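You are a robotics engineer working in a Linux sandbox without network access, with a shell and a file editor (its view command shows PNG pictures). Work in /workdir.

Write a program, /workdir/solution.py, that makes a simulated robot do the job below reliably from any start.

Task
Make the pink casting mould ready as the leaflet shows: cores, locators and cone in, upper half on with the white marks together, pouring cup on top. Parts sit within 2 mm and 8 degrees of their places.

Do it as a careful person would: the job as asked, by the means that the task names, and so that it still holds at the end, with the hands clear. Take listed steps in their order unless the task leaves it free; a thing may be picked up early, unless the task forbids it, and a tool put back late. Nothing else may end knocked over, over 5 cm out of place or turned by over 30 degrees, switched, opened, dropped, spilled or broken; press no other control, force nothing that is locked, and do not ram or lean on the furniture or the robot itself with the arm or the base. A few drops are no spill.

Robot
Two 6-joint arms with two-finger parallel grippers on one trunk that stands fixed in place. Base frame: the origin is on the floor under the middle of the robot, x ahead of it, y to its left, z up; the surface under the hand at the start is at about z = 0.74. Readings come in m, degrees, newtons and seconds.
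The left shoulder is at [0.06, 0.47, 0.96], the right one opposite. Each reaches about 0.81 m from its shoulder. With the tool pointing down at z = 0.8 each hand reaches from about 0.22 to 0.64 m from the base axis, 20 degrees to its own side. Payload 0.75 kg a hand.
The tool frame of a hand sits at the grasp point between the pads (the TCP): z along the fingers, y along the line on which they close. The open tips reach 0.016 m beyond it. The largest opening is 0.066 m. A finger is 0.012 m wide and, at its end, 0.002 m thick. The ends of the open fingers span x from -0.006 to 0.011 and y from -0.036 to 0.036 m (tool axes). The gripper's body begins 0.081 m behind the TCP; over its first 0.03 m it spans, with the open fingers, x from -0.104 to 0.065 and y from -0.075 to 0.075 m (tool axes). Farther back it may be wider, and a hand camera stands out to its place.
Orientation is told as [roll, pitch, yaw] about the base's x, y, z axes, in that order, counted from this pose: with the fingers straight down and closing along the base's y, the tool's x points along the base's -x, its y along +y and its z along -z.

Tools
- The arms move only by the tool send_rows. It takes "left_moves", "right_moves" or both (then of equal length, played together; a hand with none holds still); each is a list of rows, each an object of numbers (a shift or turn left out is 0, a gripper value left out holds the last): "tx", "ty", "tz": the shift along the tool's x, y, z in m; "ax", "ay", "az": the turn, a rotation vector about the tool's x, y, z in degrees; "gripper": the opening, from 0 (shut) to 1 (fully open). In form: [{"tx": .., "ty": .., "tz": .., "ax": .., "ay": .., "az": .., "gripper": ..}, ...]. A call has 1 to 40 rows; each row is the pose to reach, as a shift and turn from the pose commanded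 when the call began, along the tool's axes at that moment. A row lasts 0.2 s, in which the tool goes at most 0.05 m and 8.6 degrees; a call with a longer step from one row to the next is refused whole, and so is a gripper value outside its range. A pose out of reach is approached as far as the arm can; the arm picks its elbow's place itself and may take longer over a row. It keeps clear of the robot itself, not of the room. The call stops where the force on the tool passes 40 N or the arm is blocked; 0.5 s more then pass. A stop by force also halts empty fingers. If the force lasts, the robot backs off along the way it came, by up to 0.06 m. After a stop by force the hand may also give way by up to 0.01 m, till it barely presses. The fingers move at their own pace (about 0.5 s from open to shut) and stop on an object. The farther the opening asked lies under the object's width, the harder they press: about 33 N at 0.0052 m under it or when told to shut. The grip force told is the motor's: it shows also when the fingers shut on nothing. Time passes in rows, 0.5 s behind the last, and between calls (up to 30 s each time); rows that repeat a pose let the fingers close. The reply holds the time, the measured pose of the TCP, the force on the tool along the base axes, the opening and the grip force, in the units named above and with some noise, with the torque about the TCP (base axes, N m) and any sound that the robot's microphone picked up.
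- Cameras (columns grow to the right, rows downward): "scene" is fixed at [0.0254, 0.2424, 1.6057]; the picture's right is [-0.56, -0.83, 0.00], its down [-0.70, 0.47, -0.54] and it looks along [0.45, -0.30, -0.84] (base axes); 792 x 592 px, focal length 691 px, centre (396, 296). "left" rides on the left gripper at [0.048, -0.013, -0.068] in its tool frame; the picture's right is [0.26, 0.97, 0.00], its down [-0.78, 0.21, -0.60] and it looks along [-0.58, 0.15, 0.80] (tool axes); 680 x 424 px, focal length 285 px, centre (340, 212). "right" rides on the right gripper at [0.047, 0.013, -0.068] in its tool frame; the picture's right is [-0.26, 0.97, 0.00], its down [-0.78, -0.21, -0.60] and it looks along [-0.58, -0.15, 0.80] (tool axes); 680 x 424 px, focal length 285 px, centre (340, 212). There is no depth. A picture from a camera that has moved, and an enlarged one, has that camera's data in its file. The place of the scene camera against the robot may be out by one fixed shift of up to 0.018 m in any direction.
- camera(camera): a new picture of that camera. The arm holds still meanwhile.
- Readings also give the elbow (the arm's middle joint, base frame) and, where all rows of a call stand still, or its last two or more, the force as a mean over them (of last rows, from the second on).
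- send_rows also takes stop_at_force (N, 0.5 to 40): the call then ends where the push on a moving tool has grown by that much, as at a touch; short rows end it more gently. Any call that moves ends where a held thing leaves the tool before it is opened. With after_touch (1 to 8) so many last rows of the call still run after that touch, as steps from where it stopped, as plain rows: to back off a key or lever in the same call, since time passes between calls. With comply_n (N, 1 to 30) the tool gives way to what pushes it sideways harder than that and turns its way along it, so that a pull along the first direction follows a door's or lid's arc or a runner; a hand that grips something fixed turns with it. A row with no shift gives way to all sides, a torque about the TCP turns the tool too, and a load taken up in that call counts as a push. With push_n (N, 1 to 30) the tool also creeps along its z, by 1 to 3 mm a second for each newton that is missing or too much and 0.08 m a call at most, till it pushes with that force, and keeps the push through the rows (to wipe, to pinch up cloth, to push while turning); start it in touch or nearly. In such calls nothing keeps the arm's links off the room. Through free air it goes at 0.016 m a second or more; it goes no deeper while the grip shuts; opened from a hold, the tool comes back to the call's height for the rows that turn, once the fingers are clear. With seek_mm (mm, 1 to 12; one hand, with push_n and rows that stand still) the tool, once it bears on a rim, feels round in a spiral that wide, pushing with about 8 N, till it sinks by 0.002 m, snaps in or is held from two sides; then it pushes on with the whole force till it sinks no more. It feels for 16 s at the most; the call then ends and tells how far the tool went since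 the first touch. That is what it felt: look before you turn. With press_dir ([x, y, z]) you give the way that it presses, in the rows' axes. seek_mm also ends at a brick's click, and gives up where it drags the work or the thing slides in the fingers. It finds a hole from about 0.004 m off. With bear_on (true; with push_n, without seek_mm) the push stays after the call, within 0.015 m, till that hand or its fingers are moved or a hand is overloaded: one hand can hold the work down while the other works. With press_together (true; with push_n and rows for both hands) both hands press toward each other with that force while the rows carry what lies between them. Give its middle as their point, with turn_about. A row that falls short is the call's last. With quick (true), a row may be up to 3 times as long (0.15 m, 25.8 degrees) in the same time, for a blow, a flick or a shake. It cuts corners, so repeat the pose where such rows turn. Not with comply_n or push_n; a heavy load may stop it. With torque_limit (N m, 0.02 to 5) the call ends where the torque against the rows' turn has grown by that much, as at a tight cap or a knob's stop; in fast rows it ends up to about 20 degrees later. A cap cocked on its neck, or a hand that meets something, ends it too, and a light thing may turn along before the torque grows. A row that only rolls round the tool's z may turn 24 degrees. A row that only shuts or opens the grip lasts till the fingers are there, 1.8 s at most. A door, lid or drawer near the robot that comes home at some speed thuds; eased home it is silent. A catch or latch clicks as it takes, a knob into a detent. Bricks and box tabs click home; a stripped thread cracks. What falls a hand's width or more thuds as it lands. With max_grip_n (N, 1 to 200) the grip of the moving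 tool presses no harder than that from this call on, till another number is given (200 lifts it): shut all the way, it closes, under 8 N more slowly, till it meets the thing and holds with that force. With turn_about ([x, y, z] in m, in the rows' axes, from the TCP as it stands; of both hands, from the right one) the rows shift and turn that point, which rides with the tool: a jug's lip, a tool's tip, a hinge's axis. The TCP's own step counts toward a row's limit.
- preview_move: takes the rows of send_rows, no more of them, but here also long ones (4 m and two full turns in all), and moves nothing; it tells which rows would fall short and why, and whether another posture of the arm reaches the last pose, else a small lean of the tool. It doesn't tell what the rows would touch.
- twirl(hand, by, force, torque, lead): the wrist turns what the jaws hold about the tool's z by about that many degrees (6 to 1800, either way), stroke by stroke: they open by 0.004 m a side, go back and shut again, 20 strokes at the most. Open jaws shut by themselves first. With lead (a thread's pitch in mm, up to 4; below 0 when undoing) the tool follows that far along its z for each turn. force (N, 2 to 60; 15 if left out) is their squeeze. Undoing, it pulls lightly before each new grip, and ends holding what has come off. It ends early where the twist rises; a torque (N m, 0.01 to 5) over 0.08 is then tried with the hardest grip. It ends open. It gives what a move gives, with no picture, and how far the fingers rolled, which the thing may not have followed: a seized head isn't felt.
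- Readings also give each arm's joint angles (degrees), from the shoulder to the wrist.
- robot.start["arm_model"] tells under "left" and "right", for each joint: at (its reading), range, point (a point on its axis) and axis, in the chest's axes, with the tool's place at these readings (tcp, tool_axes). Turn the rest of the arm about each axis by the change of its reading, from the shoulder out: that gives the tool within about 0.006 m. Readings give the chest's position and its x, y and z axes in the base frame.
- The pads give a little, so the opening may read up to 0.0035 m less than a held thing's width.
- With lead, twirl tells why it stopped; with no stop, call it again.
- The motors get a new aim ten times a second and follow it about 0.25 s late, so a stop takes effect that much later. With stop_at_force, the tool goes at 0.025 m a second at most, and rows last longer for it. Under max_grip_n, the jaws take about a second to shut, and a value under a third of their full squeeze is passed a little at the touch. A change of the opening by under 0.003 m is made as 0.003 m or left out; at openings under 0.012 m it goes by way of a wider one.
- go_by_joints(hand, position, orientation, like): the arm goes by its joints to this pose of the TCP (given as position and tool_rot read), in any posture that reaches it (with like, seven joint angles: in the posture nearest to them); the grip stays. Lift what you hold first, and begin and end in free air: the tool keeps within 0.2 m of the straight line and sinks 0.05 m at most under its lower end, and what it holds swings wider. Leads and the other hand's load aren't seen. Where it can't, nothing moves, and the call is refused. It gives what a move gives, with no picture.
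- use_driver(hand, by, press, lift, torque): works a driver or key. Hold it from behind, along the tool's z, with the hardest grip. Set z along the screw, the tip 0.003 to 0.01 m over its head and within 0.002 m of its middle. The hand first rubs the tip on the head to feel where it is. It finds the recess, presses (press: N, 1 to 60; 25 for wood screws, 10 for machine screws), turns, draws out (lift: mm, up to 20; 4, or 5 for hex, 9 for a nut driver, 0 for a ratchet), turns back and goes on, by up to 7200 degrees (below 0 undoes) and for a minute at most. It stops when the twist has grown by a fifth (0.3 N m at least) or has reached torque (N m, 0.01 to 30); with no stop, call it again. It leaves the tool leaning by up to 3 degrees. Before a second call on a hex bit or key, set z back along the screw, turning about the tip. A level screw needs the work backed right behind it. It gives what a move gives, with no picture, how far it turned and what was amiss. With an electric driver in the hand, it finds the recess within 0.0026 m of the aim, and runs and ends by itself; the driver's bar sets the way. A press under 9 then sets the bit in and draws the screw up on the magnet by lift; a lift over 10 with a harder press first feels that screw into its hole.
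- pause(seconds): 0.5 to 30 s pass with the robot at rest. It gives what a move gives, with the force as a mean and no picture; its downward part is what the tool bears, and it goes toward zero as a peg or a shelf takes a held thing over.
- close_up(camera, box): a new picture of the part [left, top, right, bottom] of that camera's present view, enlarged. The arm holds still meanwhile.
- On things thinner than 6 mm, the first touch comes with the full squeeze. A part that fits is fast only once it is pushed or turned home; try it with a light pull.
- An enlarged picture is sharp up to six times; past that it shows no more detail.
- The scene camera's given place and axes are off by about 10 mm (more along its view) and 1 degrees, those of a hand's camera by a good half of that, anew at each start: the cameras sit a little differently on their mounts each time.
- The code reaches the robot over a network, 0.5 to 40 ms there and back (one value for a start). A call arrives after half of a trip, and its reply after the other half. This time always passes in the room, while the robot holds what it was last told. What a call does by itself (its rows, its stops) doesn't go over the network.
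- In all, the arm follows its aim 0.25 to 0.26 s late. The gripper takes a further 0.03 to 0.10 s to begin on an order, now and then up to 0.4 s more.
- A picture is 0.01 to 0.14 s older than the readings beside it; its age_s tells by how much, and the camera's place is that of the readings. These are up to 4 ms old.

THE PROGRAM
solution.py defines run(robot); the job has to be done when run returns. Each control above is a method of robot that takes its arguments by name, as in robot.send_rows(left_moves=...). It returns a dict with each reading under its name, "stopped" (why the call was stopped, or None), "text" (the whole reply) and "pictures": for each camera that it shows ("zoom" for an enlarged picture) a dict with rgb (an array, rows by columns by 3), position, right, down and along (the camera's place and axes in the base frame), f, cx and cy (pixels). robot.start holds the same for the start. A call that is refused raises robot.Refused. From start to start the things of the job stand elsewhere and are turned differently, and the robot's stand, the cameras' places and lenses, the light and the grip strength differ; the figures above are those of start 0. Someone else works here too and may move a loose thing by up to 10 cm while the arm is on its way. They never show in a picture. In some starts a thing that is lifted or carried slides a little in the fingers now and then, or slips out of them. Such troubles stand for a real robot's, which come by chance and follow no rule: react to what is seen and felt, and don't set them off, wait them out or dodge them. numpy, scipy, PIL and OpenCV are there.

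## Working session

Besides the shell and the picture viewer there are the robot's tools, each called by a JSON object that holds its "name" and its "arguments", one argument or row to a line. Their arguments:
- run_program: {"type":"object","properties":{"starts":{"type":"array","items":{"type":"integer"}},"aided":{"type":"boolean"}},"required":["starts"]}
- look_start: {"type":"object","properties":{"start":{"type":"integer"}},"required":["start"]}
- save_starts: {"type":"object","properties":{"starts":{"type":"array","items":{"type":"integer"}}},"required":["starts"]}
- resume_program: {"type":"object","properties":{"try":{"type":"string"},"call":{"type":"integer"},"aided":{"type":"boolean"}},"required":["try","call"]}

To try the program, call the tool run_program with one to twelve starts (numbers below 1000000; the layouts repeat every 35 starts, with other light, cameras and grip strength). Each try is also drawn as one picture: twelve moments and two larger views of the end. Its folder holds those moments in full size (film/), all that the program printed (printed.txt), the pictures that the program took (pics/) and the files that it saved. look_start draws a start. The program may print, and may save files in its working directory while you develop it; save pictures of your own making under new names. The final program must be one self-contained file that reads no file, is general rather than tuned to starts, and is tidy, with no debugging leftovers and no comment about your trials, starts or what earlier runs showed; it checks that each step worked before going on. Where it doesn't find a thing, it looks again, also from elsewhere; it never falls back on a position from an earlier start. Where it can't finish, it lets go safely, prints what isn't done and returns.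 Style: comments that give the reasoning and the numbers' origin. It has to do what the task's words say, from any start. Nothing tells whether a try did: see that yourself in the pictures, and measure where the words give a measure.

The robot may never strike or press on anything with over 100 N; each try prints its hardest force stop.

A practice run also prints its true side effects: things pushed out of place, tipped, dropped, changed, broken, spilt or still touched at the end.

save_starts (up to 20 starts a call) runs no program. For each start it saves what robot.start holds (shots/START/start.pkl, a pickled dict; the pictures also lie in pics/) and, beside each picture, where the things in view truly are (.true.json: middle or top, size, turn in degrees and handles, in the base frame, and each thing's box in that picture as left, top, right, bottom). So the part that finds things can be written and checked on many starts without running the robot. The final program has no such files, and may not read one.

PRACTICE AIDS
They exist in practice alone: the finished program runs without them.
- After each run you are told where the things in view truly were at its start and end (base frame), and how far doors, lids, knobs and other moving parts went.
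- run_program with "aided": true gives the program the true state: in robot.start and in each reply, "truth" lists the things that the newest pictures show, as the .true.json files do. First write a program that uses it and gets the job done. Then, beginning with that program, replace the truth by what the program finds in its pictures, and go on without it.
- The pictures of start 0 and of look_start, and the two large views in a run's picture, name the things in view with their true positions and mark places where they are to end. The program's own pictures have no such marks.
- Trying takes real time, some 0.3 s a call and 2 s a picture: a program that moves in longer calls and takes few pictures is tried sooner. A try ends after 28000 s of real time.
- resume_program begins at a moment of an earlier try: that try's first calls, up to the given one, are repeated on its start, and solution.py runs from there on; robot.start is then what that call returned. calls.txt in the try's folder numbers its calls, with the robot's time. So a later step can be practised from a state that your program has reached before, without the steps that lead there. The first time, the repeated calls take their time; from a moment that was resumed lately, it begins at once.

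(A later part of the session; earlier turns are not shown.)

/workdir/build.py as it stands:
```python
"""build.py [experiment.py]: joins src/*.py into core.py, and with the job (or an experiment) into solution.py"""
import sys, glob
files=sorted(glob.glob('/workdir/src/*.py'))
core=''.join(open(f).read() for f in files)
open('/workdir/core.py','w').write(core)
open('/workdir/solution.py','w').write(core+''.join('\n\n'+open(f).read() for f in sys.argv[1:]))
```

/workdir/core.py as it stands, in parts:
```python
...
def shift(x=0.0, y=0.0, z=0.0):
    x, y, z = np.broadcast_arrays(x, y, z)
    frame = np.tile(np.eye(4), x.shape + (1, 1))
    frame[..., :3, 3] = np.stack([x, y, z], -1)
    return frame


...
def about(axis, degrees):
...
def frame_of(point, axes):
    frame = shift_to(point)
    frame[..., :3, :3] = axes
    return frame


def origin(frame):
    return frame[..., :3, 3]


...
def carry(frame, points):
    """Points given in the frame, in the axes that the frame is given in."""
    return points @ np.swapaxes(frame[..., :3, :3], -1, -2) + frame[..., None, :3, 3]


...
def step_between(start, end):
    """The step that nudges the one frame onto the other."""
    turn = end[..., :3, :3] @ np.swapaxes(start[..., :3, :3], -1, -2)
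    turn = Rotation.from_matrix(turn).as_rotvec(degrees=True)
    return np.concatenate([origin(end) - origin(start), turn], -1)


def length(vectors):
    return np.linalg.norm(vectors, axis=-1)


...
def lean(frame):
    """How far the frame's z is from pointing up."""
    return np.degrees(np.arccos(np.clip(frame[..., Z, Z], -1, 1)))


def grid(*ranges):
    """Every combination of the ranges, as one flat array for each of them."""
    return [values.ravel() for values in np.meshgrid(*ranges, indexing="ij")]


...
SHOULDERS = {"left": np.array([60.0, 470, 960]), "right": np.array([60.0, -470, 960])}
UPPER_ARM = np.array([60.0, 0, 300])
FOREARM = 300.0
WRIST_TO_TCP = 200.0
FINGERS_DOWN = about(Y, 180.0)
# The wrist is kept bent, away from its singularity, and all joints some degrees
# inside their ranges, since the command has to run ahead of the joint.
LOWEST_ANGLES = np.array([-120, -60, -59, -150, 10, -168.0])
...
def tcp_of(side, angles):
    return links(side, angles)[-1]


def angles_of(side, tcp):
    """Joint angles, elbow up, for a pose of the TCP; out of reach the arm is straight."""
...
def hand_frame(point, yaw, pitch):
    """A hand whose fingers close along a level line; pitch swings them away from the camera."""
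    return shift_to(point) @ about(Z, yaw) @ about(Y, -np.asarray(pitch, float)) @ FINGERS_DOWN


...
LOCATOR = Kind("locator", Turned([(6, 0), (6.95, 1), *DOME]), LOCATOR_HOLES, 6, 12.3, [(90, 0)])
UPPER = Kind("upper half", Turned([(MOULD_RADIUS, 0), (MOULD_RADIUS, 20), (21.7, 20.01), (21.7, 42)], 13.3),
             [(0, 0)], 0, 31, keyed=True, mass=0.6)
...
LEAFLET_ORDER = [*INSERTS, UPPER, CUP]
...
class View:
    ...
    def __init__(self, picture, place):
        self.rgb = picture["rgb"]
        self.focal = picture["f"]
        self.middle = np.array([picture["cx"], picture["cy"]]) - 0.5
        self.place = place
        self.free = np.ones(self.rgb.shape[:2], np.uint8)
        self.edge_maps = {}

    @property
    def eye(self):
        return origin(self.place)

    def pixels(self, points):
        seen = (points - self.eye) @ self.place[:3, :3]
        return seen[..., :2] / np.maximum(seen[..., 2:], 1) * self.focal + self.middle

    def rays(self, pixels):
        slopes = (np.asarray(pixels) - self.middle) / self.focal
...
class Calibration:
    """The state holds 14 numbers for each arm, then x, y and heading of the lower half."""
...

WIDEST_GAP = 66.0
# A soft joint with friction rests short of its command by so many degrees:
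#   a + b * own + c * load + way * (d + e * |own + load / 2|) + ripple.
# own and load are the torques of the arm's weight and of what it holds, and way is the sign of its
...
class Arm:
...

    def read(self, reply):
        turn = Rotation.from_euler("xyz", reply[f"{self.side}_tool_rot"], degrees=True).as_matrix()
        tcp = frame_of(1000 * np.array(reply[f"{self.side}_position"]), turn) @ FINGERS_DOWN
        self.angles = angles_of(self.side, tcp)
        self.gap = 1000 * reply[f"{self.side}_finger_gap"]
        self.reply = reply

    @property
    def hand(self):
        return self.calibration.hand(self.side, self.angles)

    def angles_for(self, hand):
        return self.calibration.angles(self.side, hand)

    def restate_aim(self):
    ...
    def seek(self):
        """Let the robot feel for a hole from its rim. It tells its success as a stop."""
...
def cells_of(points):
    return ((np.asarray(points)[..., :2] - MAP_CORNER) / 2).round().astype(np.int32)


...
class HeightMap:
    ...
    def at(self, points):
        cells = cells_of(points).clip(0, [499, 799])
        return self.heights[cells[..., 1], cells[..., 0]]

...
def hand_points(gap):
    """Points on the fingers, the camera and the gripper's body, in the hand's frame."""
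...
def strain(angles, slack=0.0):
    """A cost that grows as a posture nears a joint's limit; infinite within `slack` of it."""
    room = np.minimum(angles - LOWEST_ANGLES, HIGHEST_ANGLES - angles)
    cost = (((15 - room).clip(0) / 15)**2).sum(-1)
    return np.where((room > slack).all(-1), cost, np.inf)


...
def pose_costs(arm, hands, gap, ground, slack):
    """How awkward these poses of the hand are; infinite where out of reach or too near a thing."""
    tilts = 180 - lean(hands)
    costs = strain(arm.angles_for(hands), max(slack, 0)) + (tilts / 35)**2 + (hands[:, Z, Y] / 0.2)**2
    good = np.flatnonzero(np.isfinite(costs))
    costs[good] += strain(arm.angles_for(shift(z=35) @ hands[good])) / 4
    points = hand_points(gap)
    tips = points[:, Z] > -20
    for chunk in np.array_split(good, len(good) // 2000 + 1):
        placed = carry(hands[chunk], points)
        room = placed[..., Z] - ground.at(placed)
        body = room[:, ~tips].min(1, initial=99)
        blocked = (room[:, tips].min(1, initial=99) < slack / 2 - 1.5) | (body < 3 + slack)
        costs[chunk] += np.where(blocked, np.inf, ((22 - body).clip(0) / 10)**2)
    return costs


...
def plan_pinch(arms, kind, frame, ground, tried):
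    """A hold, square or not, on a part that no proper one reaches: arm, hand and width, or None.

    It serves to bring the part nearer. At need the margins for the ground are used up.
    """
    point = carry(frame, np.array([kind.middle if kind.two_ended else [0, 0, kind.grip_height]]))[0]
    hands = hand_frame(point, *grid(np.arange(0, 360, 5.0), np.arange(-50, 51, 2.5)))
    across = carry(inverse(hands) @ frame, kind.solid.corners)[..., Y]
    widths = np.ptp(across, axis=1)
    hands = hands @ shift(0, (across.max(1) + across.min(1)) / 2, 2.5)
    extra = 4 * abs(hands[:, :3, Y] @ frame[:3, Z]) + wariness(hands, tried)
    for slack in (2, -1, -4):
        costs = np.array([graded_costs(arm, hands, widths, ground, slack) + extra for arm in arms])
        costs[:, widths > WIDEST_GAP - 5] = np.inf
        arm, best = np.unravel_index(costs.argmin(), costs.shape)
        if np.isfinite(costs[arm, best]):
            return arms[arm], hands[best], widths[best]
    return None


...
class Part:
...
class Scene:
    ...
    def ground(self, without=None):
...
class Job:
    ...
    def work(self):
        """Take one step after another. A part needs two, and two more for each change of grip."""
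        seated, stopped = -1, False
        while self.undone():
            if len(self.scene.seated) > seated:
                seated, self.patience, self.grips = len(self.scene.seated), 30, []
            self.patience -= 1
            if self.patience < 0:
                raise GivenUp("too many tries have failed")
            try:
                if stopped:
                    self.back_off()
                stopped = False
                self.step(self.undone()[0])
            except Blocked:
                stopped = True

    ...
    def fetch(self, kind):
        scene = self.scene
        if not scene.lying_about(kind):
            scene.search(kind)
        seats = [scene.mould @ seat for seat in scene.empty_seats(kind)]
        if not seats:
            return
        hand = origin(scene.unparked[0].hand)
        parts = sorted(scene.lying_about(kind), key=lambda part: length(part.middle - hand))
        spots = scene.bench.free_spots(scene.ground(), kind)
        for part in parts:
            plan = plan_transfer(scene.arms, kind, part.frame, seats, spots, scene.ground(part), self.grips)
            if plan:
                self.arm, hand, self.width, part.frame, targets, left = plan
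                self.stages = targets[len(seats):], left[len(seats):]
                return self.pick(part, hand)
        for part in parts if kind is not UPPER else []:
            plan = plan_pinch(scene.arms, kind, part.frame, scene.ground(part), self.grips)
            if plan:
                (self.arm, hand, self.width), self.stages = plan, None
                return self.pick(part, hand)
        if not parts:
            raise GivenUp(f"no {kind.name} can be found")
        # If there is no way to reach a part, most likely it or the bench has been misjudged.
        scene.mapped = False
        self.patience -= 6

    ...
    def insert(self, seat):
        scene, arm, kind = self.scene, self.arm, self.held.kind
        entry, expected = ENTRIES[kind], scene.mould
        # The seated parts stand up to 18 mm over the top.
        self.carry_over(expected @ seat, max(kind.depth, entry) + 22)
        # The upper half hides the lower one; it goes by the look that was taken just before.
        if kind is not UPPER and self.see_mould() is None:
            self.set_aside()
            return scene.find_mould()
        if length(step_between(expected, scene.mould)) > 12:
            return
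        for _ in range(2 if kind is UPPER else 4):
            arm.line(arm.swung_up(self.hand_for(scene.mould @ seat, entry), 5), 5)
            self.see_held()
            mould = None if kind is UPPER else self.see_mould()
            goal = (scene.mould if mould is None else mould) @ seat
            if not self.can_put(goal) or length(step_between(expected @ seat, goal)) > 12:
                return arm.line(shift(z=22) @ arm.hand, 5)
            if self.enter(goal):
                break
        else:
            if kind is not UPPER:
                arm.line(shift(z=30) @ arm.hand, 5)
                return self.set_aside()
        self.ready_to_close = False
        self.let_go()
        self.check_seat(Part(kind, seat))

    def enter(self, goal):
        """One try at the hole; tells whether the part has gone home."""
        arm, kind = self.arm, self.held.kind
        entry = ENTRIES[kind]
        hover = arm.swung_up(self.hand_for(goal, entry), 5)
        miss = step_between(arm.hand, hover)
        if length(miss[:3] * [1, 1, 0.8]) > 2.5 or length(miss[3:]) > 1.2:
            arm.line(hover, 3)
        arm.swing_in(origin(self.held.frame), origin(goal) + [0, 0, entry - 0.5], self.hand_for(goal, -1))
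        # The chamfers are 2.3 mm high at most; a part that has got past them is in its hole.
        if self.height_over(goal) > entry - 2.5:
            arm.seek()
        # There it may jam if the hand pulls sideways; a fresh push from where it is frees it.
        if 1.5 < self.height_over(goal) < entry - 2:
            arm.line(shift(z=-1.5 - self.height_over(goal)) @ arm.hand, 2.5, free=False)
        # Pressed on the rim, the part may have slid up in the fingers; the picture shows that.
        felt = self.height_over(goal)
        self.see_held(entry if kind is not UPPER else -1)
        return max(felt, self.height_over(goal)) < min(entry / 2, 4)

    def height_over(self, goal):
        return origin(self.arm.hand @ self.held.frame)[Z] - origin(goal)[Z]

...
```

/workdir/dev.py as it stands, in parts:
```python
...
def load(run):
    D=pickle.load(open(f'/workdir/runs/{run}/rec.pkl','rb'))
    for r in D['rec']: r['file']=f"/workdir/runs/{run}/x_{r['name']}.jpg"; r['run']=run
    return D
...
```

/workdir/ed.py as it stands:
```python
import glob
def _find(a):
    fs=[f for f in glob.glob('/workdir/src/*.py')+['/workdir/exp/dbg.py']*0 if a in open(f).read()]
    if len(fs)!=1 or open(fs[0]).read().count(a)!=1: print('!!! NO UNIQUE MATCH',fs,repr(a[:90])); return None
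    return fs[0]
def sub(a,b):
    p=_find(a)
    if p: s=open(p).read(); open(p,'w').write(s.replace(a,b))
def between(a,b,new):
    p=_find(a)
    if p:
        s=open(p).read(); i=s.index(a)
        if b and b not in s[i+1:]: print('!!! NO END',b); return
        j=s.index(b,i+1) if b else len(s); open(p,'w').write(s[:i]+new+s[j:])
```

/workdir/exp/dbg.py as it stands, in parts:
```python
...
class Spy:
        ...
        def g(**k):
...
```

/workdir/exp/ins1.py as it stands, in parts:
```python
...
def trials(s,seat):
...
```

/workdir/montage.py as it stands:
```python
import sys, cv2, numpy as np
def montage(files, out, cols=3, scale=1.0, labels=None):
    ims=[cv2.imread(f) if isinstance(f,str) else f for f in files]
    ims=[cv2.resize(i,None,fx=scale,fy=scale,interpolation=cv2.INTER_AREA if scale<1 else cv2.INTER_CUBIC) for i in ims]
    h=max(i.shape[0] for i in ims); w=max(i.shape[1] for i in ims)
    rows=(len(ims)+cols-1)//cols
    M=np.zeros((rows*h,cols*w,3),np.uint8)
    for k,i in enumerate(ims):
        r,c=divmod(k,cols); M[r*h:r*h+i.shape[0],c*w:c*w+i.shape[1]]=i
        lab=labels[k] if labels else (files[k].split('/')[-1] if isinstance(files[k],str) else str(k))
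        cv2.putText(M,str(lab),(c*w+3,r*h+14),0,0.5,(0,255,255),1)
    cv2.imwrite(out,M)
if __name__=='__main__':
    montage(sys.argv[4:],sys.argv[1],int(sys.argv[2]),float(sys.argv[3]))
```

```bash
cd /workdir && cp -r src old/017 && ./py exp/raw2.py 2>&1 | head -40; cat > exp/arm_model.py <<'E'
import pickle
s=pickle.load(open('shots/0/start.pkl','rb'))
for side in ('left','right'):
    for j in s['arm_model'][side]['joints'] if 'joints' in s['arm_model'][side] else s['arm_model'][side].items(): print(side,j)
E
./py exp/arm_model.py
```

```text
015_start12 left 335 [ 59.493 199.786   0.041  -0.033  -0.005] mean [ 0.    -0.     0.    -0.006  0.003  0.041] sd [0.304 0.277 0.349 0.062 0.059 0.054]
    fixed [ 0.026 -0.023 -0.244 -0.006  0.003  0.041] [0.305 0.277 0.35  0.062 0.059 0.054]
    same joints 5 [0.063 0.096 0.028 0.    0.028 0.028]
015_start16 left 245 [ 59.585 199.648   0.002   0.002  -0.073] mean [-0.    -0.    -0.     0.002  0.018  0.032] sd [0.285 0.275 0.368 0.058 0.06  0.049]
    fixed [ 0.009  0.008 -0.254  0.002  0.018  0.032] [0.285 0.276 0.369 0.058 0.06  0.049]
    same joints 4 [0.05  0.035 0.117 0.03  0.014 0.019]
015_start18 left 309 [ 59.531 199.551   0.036  -0.039  -0.23 ] mean [ 0.    -0.    -0.    -0.014  0.012  0.042] sd [0.285 0.267 0.338 0.055 0.063 0.051]
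    fixed [-0.003 -0.01  -0.277 -0.014  0.012  0.042] [0.284 0.269 0.339 0.055 0.063 0.051]
    same joints 6 [0.033 0.049 0.049 0.022 0.014 0.   ]
015_start18 right 152 [ 59.628 199.807  -0.013  -0.128   0.076] mean [-0.     0.    -0.    -0.041  0.002 -0.051] sd [0.282 0.248 0.317 0.054 0.054 0.051]
    fixed [ 0.027 -0.087 -0.282 -0.041  0.002 -0.051] [0.282 0.248 0.318 0.054 0.054 0.051]
    same joints 6 [0.068 0.054 0.041 0.026 0.    0.   ]
015_start29 left 192 [ 59.575 199.68   -0.023  -0.004  -0.062] mean [ 0.     0.    -0.     0.037  0.001  0.033] sd [0.307 0.24  0.349 0.061 0.053 0.055]
    fixed [-0.01  -0.006 -0.263  0.037  0.001  0.033] [0.307 0.241 0.349 0.061 0.053 0.055]
    same joints 1 [0. 0. 0. 0. 0. 0.]
015_start29 right 288 [ 59.535 199.596  -0.011   0.034  -0.138] mean [ 0.     0.     0.     0.017  0.036 -0.04 ] sd [0.285 0.249 0.327 0.051 0.05  0.052]
    fixed [-0.033  0.017 -0.229  0.017  0.036 -0.04 ] [0.285 0.251 0.327 0.051 0.05  0.052]
    same joints 3 [0.088 0.    0.088 0.03  0.025 0.007]
015_start3/ left 397 [ 59.631 199.549  -0.104   0.036  -0.18 ] mean [-0.     0.    -0.    -0.     0.025  0.04 ] sd [0.284 0.261 0.316 0.053 0.063 0.049]
    fixed [-0.061 -0.007 -0.284 -0.     0.025  0.04 ] [0.285 0.261 0.317 0.053 0.063 0.049]
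    same joints 17 [0.047 0.06  0.064 0.027 0.01  0.001]
left ('at', [40.76, 8.11, 0.0, 84.67, 0.13, 87.91, 40.66])
left ('range', [[-175.0, 175.0], [-104.0, 70.0], [0.0, 0.0], [2.0, 178.0], [-175.0, 175.0], [-105.0, 126.0], [-175.0, 175.0]])
left ('point', [[0.06, 0.47, -0.048], [0.06, 0.47, 0.0], [0.06, 0.47, 0.0], [0.1367, 0.4039, 0.2886], [0.288, 0.2734, 0.2789], [0.3637, 0.2082, 0.274], [0.3626, 0.2089, 0.1693]])
left ('axis', [[0.0, 0.0, -1.0], [0.6529, 0.7574, 0.0], [0.0, 0.0, 0.0], [0.6529, 0.7574, 0.0], [-0.7565, 0.6522, 0.0485], [0.6529, 0.7575, -0.0023], [0.0106, -0.0061, 0.9999]])
left ('slides', [False, False, False, False, False, False, False])
left ('tcp', [0.3616, 0.2094, 0.0743])
left ('tool_axes', [[-1.0, 0.0009, 0.0098], [0.001, 1.0, 0.0061], [-0.0098, 0.0061, -0.9999]])
right ('at', [52.66, 20.41, 0.0, 71.7, 0.05, 88.62, 52.53])
right ('range', [[-175.0, 175.0], [-104.0, 70.0], [0.0, 0.0], [2.0, 178.0], [-175.0, 175.0], [-105.0, 126.0], [-175.0, 175.0]])
right ('point', [[0.06, -0.47, -0.0481], [0.06, -0.47, 0.0], [0.06, -0.47, 0.0], [0.1573, -0.3425, 0.2604], [0.2785, -0.1836, 0.253], [0.3392, -0.1041, 0.2494], [0.3383, -0.1051, 0.1446]])
right ('axis', [[0.0, 0.0, 1.0], [-0.795, 0.6066, 0.0], [0.0, 0.0, 0.0], [-0.795, 0.6066, 0.0], [0.6062, 0.7945, -0.0368], [-0.795, 0.6066, 0.0009], [-0.0085, -0.0096, -0.9999]])
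right ('slides', [False, False, False, False, False, False, False])
right ('tcp', [0.3375, -0.106, 0.0496])
right ('tool_axes', [[-1.0, -0.0014, 0.0077], [-0.0015, 1.0, -0.0096], [-0.0077, -0.0096, -0.9999]])
```

```bash
cd /workdir && cat > exp/e1.py <<'E'
from ed import *
sub('UPPER_ARM = np.array([60.0, 0, 300])','UPPER_ARM = np.array([59.55, 0, 300])')
sub('WRIST_TO_TCP = 200.0','WRIST_TO_TCP = 199.7')
sub('''FINGERS_DOWN = about(Y, 180.0)
''','''FINGERS_DOWN = about(Y, 180.0)
JOINT_SIGNS = {"left": np.array([-1, 1, 1, -1, 1, -1]), "right": np.ones(6)}
''')
between('''    def read(self, reply):''','''    @property
    def hand(self):''','''    def read(self, reply):
        """The joint readings are rounded to 0.1 degrees; the finer reading of the TCP refines them."""
        side, self.reply = self.side, reply
        self.gap = 1000 * reply[f"{side}_finger_gap"]
        turn = Rotation.from_euler("xyz", reply[f"{side}_tool_rot"], degrees=True).as_matrix()
        tcp = frame_of(1000 * np.array(reply[f"{side}_position"]), turn) @ FINGERS_DOWN
        # The third of the seven readings is a blank, and the elbow's is 90 at a right angle.
        angles = (np.delete(reply[f"{side}_joint angles"], 2) - [0, 0, 90, 0, 0, 0]) * JOINT_SIGNS[side]
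        near = tcp_of(side, angles + np.vstack([np.zeros(6), 0.01 * np.eye(6)]))
        misses = step_between(tcp, near) / TCP_NOISE
        slopes = (misses[1:] - misses[0]) / 0.01
        self.angles = angles - np.linalg.solve(slopes @ slopes.T + np.eye(6) / 0.03**2, slopes @ misses[0])

''')
sub('''WIDEST_GAP = 66.0
''','''WIDEST_GAP = 66.0
TCP_NOISE = [0.08, 0.08, 0.08, 0.05, 0.05, 0.05]
''')
sub('strain(arm.angles_for(hands), max(slack, 0))','strain(arm.angles_for(hands), slack)')
sub('np.arange(-50, 51, 2.5)))','np.arange(-60, 61, 2.5)))')
sub('for slack in (2, -1, -4):','for slack in (2, -1, -3.5):')
sub('At need the margins for the ground are used up.','At need the margins for the ground and the joints are used up.')
sub('len(self.scene.seated), 30, []','len(self.scene.seated), 60, []')
sub('self.patience -= 6','self.patience -= 11')
sub('''        if self.height_over(goal) > entry - 2.5:
            arm.seek()''','''        # One that stands on the rim is felt in if it is near; from farther off it would wander.
        miss = origin(arm.hand @ self.held.frame) - origin(goal)
        if miss[Z] > entry - 2.5 and length(miss[:2]) < 2.3:
            arm.seek()''')
sub('for _ in range(2 if kind is UPPER else 4):','for _ in range(3 if kind is UPPER else 5):')
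E
./py exp/e1.py; python build.py exp/dbg.py; cat > exp/t_read.py <<'E'
import pickle,glob
from core import *
np.set_printoptions(precision=3,suppress=True,linewidth=200)
class R: pass
R.start=pickle.load(open('shots/7/start.pkl','rb'))
for f in sorted(glob.glob('runs/015_*/trials.pkl'))[:5]:
    RR=pickle.load(open(f,'rb'))['raw']
    for side in('left','right'):
        a=Arm(R,side,Calibration()); D=[];P=[]
        for n,s,r in RR:
            if s!=side: continue
            a.read(r); turn = Rotation.from_euler("xyz", r[f"{side}_tool_rot"], degrees=True).as_matrix()
            tcp=frame_of(1000 * np.array(r[f"{side}_position"]), turn) @ FINGERS_DOWN
            D.append(a.angles-angles_of(side,tcp)); P.append(step_between(tcp,tcp_of(side,a.angles)))
        if len(D)>50: print(f[5:16],side,np.std(D,0),np.abs(D).max(0),np.std(P,0))
E
./py exp/t_read.py
cat > exp/s7.py <<'E'
from dev import *
import sys
state,fixed,bare,board,loose=pickle.load(open('runs/017_start7/scene.pkl','rb'))
KN={k.name:k for k in LEAFLET_ORDER}
class R: pass
R.start=pickle.load(open('shots/7/start.pkl','rb'))
s=Scene(R); s.calibration.state=state; s.bench.fixed=fixed.astype(np.float32); s.bench.bare=np.unpackbits(bare).reshape(800,500)>0; s.bench.board=board; s.mould_found=True
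s.loose=[Part(KN[n],f) for n,f in loose]
print(origin(board),origin(s.mould))
for x in (630,645,655,665,675):
  for z in (740,752):
    p=Part(LOCATOR,shift(x,-4,z)); g=s.ground()
    if abs(g.at(origin(p.frame))-z)>1: continue
    r=plan_pinch(s.arms,LOCATOR,p.frame,g,[])
    print(x,z,r and (r[0].side,180-lean(r[1]),r[0].angles_for(r[1]),r[1][2,0]))
E
./py exp/s7.py
```

```text
015_start12 left [0.014 0.041 0.084 0.092 0.075 0.095] [0.042 0.373 0.75  0.42  0.425 0.434] [0.038 0.039 0.029 0.04  0.037 0.033]
015_start16 left [0.016 0.032 0.072 0.078 0.076 0.087] [0.072 0.114 0.253 0.294 0.233 0.341] [0.043 0.042 0.026 0.04  0.036 0.034]
015_start18 left [0.015 0.031 0.064 0.069 0.07  0.075] [0.046 0.108 0.215 0.26  0.208 0.238] [0.034 0.039 0.028 0.033 0.043 0.031]
015_start18 right [0.013 0.029 0.055 0.038 0.06  0.04 ] [0.038 0.092 0.174 0.14  0.182 0.159] [0.033 0.034 0.028 0.034 0.033 0.028]
015_start29 left [0.015 0.035 0.075 0.058 0.067 0.063] [0.063 0.094 0.195 0.196 0.178 0.218] [0.031 0.043 0.025 0.04  0.034 0.034]
015_start29 right [0.014 0.026 0.051 0.061 0.057 0.073] [0.046 0.093 0.201 0.308 0.193 0.309] [0.033 0.038 0.029 0.031 0.034 0.032]
015_start3/ left [0.014 0.033 0.062 0.042 0.067 0.048] [0.081 0.099 0.191 0.325 0.192 0.464] [0.033 0.036 0.029 0.032 0.04  0.028]
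[454. -77. 752.] [454.56 -74.82 772.  ]
630 740 None
645 740 None
655 740 None
665 740 None
675 740 None
```

```bash
cd /workdir && cat >> exp/s7.py <<'E'
print(g.heights[400-2,280:380])
im=cv2.applyColorMap(((g.heights-735)*2.5).clip(0,255).astype(np.uint8),cv2.COLORMAP_TURBO); cv2.circle(im,tuple(cells_of(np.array([645,-4.])).tolist()),3,(255,255,255),1)
cv2.imwrite('v/m.png',cv2.resize(im[150:650,50:450],None,fx=2,fy=2,interpolation=cv2.INTER_NEAREST))
hands = hand_frame([645,-4,752.3], *grid(np.arange(0, 360, 5.0), np.arange(-60, 61, 2.5)))@shift(0,0,2.5)
for arm in s.arms:
    A=arm.angles_for(hands); ok=np.isfinite(strain(A,-3.5)); print(arm.side,ok.sum())
    pts=hand_points(25); placed=carry(hands[ok],pts); room=placed[...,2]-g.at(placed); tips=pts[:,2]>-20
    for a,h,r in list(zip(A[ok],hands[ok],room))[:12]: print(a,180-lean(h),h[2,0],r[tips].min(),r[~tips].min(),pts[r.argmin()])
E
./py exp/s7.py; grep -n "locator" runs/017_start7/log.txt | tail -12
```

```text
[454. -77. 752.] [454.56 -74.82 772.  ]
630 740 None
645 740 None
655 740 None
665 740 None
675 740 None
[752.  752.  752.  752.  752.  752.  752.  752.  752.  740.  740.  740.  740.  740.  740.  740.  740.  740.  740.  740.  740.  740.  740.  740.  740.  740.  740.  740.  740.  740.  740.  740.  740.
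 740.  740.  740.  740.  740.  740.  740.  740.  740.  740.  740.  740.  740.  740.  740.  740.  740.  740.  740.  740.  740.  740.  740.  740.  740.  740.  740.  740.  740.  740.  740.  740.  740.
 740.  740.  740.  740.  740.  740.  740.  740.  740.  740.  740.  740.  740.  740.  740.  740.  740.  740.  740.  740.  755.  758.5 762.  765.5 769.  773.  776.5 780.  783.5 787.  791.  794.5 798.
 801.5]
right 0
left 0
477: 784   seated locator True 0.95 0.98 0.9 2.1 TRUE [-1.5  2.1  1. ] t10
478: 784 PICK locator [411. 207. 762.] lean 0 left tilt 30 camup roll -0 width 13.9 
479: 787   confirm locator 0.05 False [-3.9  1.   0.   0.   0.   0. ] TRUE [ 8.4 -5.1  0. ] t0
480: 787 LOSE locator [411. 207. 762.] lean 0
482: 792   recognise locator [420. 203. 765.] lean 2 0.82 TRUE [-4.3 -0.2 -2.6] t0
484: 792 PICK locator [420. 203. 762.] lean 0 left tilt 30 camup roll -0 width 13.9 
485: 795   confirm locator 0.89 True [-2.5  1.1 -1.   0.   0.   0. ] TRUE [-1.7 -1.3  1. ] t0
489: 801 INSERT locator [72.4 26.3 -6. ] tilt 29 camup
502: 818   seated locator True 0.91 0.95 0.2 2.4 TRUE [ 0.1 -0.6  0. ] t0
510: 862   recognise locator [641.  -7. 749.] lean 1 0.93 TRUE [-1.9  1.2  0.6] t0
519: 905   recognise locator [641.  -7. 750.] lean 1 0.88 TRUE [-1.8  0.7  0.3] t0
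528: 950   recognise locator [642.  -6. 748.] lean 0 0.78 TRUE [-2.   0.5  1.5] t0
```

```bash
cd /workdir && cat >> exp/s7.py <<'E'
for x in (610,620,630,641):
  hands = hand_frame([x,-7,752.3], *grid(np.arange(0, 360, 5.0), np.arange(-70, 71, 2.5)))@shift(0,0,2.5)
  for arm in s.arms:
    A=arm.angles_for(hands); err=length(origin(arm.calibration.hand(arm.side,A))-origin(hands)); i=np.where(err<.1,A[:,1],999).argmin(); print(x,arm.side,A[i],180-lean(hands[i]),err[i])
print(state)
E
./py exp/s7.py | tail -12
```

```text
right 0
left 0
610 right [  40.98   63.39  -29.17  -39.11   -1.03 -141.85] 54.999999999999986 2.7004275761355932e-12
610 left [-41.46  65.66 -33.08  88.65   0.73 -91.73] 57.499999999999986 7.307285197157686e-13
620 right [  40.1    64.99  -32.08  121.62   -1.33 -123.07] 57.499999999999986 3.6217611583960112e-12
620 left [-40.77  67.36 -35.78  25.77   0.98 151.52] 57.499999999999986 8.601970165740088e-13
630 right [ 39.64  66.7  -34.62  44.25  -1.42 134.05] 57.499999999999986 3.9142925836472465e-12
630 left [ -40.12   69.21  -39.02  150.01   -0.36 -152.37] 59.999999999999986 1.8011514508630883e-11
641 right [ 38.73  68.76 -38.49  96.51  -0.24 -98.63] 59.999999999999986 5.198629004280618e-13
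641 left [ -39.4    71.45  -42.07 -159.61    1.41  157.59] 62.5 1.8563294438680864e-12
[ -0.65   2.31  -0.29   0.08  -0.13  -0.12  -1.57   0.44   0.07   0.25   0.04  -0.     0.12   3.91   0.65  -2.31  -0.16  -0.53   0.    -0.03   1.3    2.09   0.18  -0.06   0.08   0.27   0.02  -0.08
 454.56 -74.82 179.9 ]
```

```bash
cd /workdir && cat > exp/e1.py <<'E'
from ed import *
sub('strain(arm.angles_for(shift(z=35) @ hands[good])) / 4','strain(arm.angles_for(shift(z=35) @ hands[good]), min(slack, 0)) / 4')
sub('for slack in (2, -1, -3.5):','for slack in (2, -1, -4):')
E
./py exp/e1.py; python build.py exp/dbg.py; sed -i 's/for x in (630,645,655,665,675):/for x in (600,610,620,630,636,641,645):/; s/shift(x,-4,z)/shift(x,-7,z)/' exp/s7.py;  ./py exp/s7.py | head -9
```

```text
[454. -77. 752.] [454.56 -74.82 772.  ]
600 740 ('left', np.float64(45.0), array([-40.74,  66.49, -42.62,  -6.8 ,  21.12,   6.94]), np.float64(-0.7071067811865476))
610 740 ('left', np.float64(50.0), array([-39.99,  66.83, -40.47, -14.28,  13.97,  14.73]), np.float64(-0.7660444431189781))
620 740 ('left', np.float64(50.0), array([-37.97,  69.76, -46.63, -26.72,  19.42,  30.77]), np.float64(-0.7660444431189781))
630 740 None
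636 740 None
641 740 None
645 740 None
[752.  752.  752.  752.  752.  752.  752.  752.  752.  740.  740.  740.  740.  740.  740.  740.  740.  740.  740.  740.  740.  740.  740.  740.  740.  740.  740.  740.  740.  740.  740.  740.  740.
```

```bash
cd /workdir && rm -rf runs/00*/pics runs/01[0-6]*/pics; python build.py exp/dbg.py; python -c "import ast;ast.parse(open('solution.py').read())"
```

```text
(no output)
```

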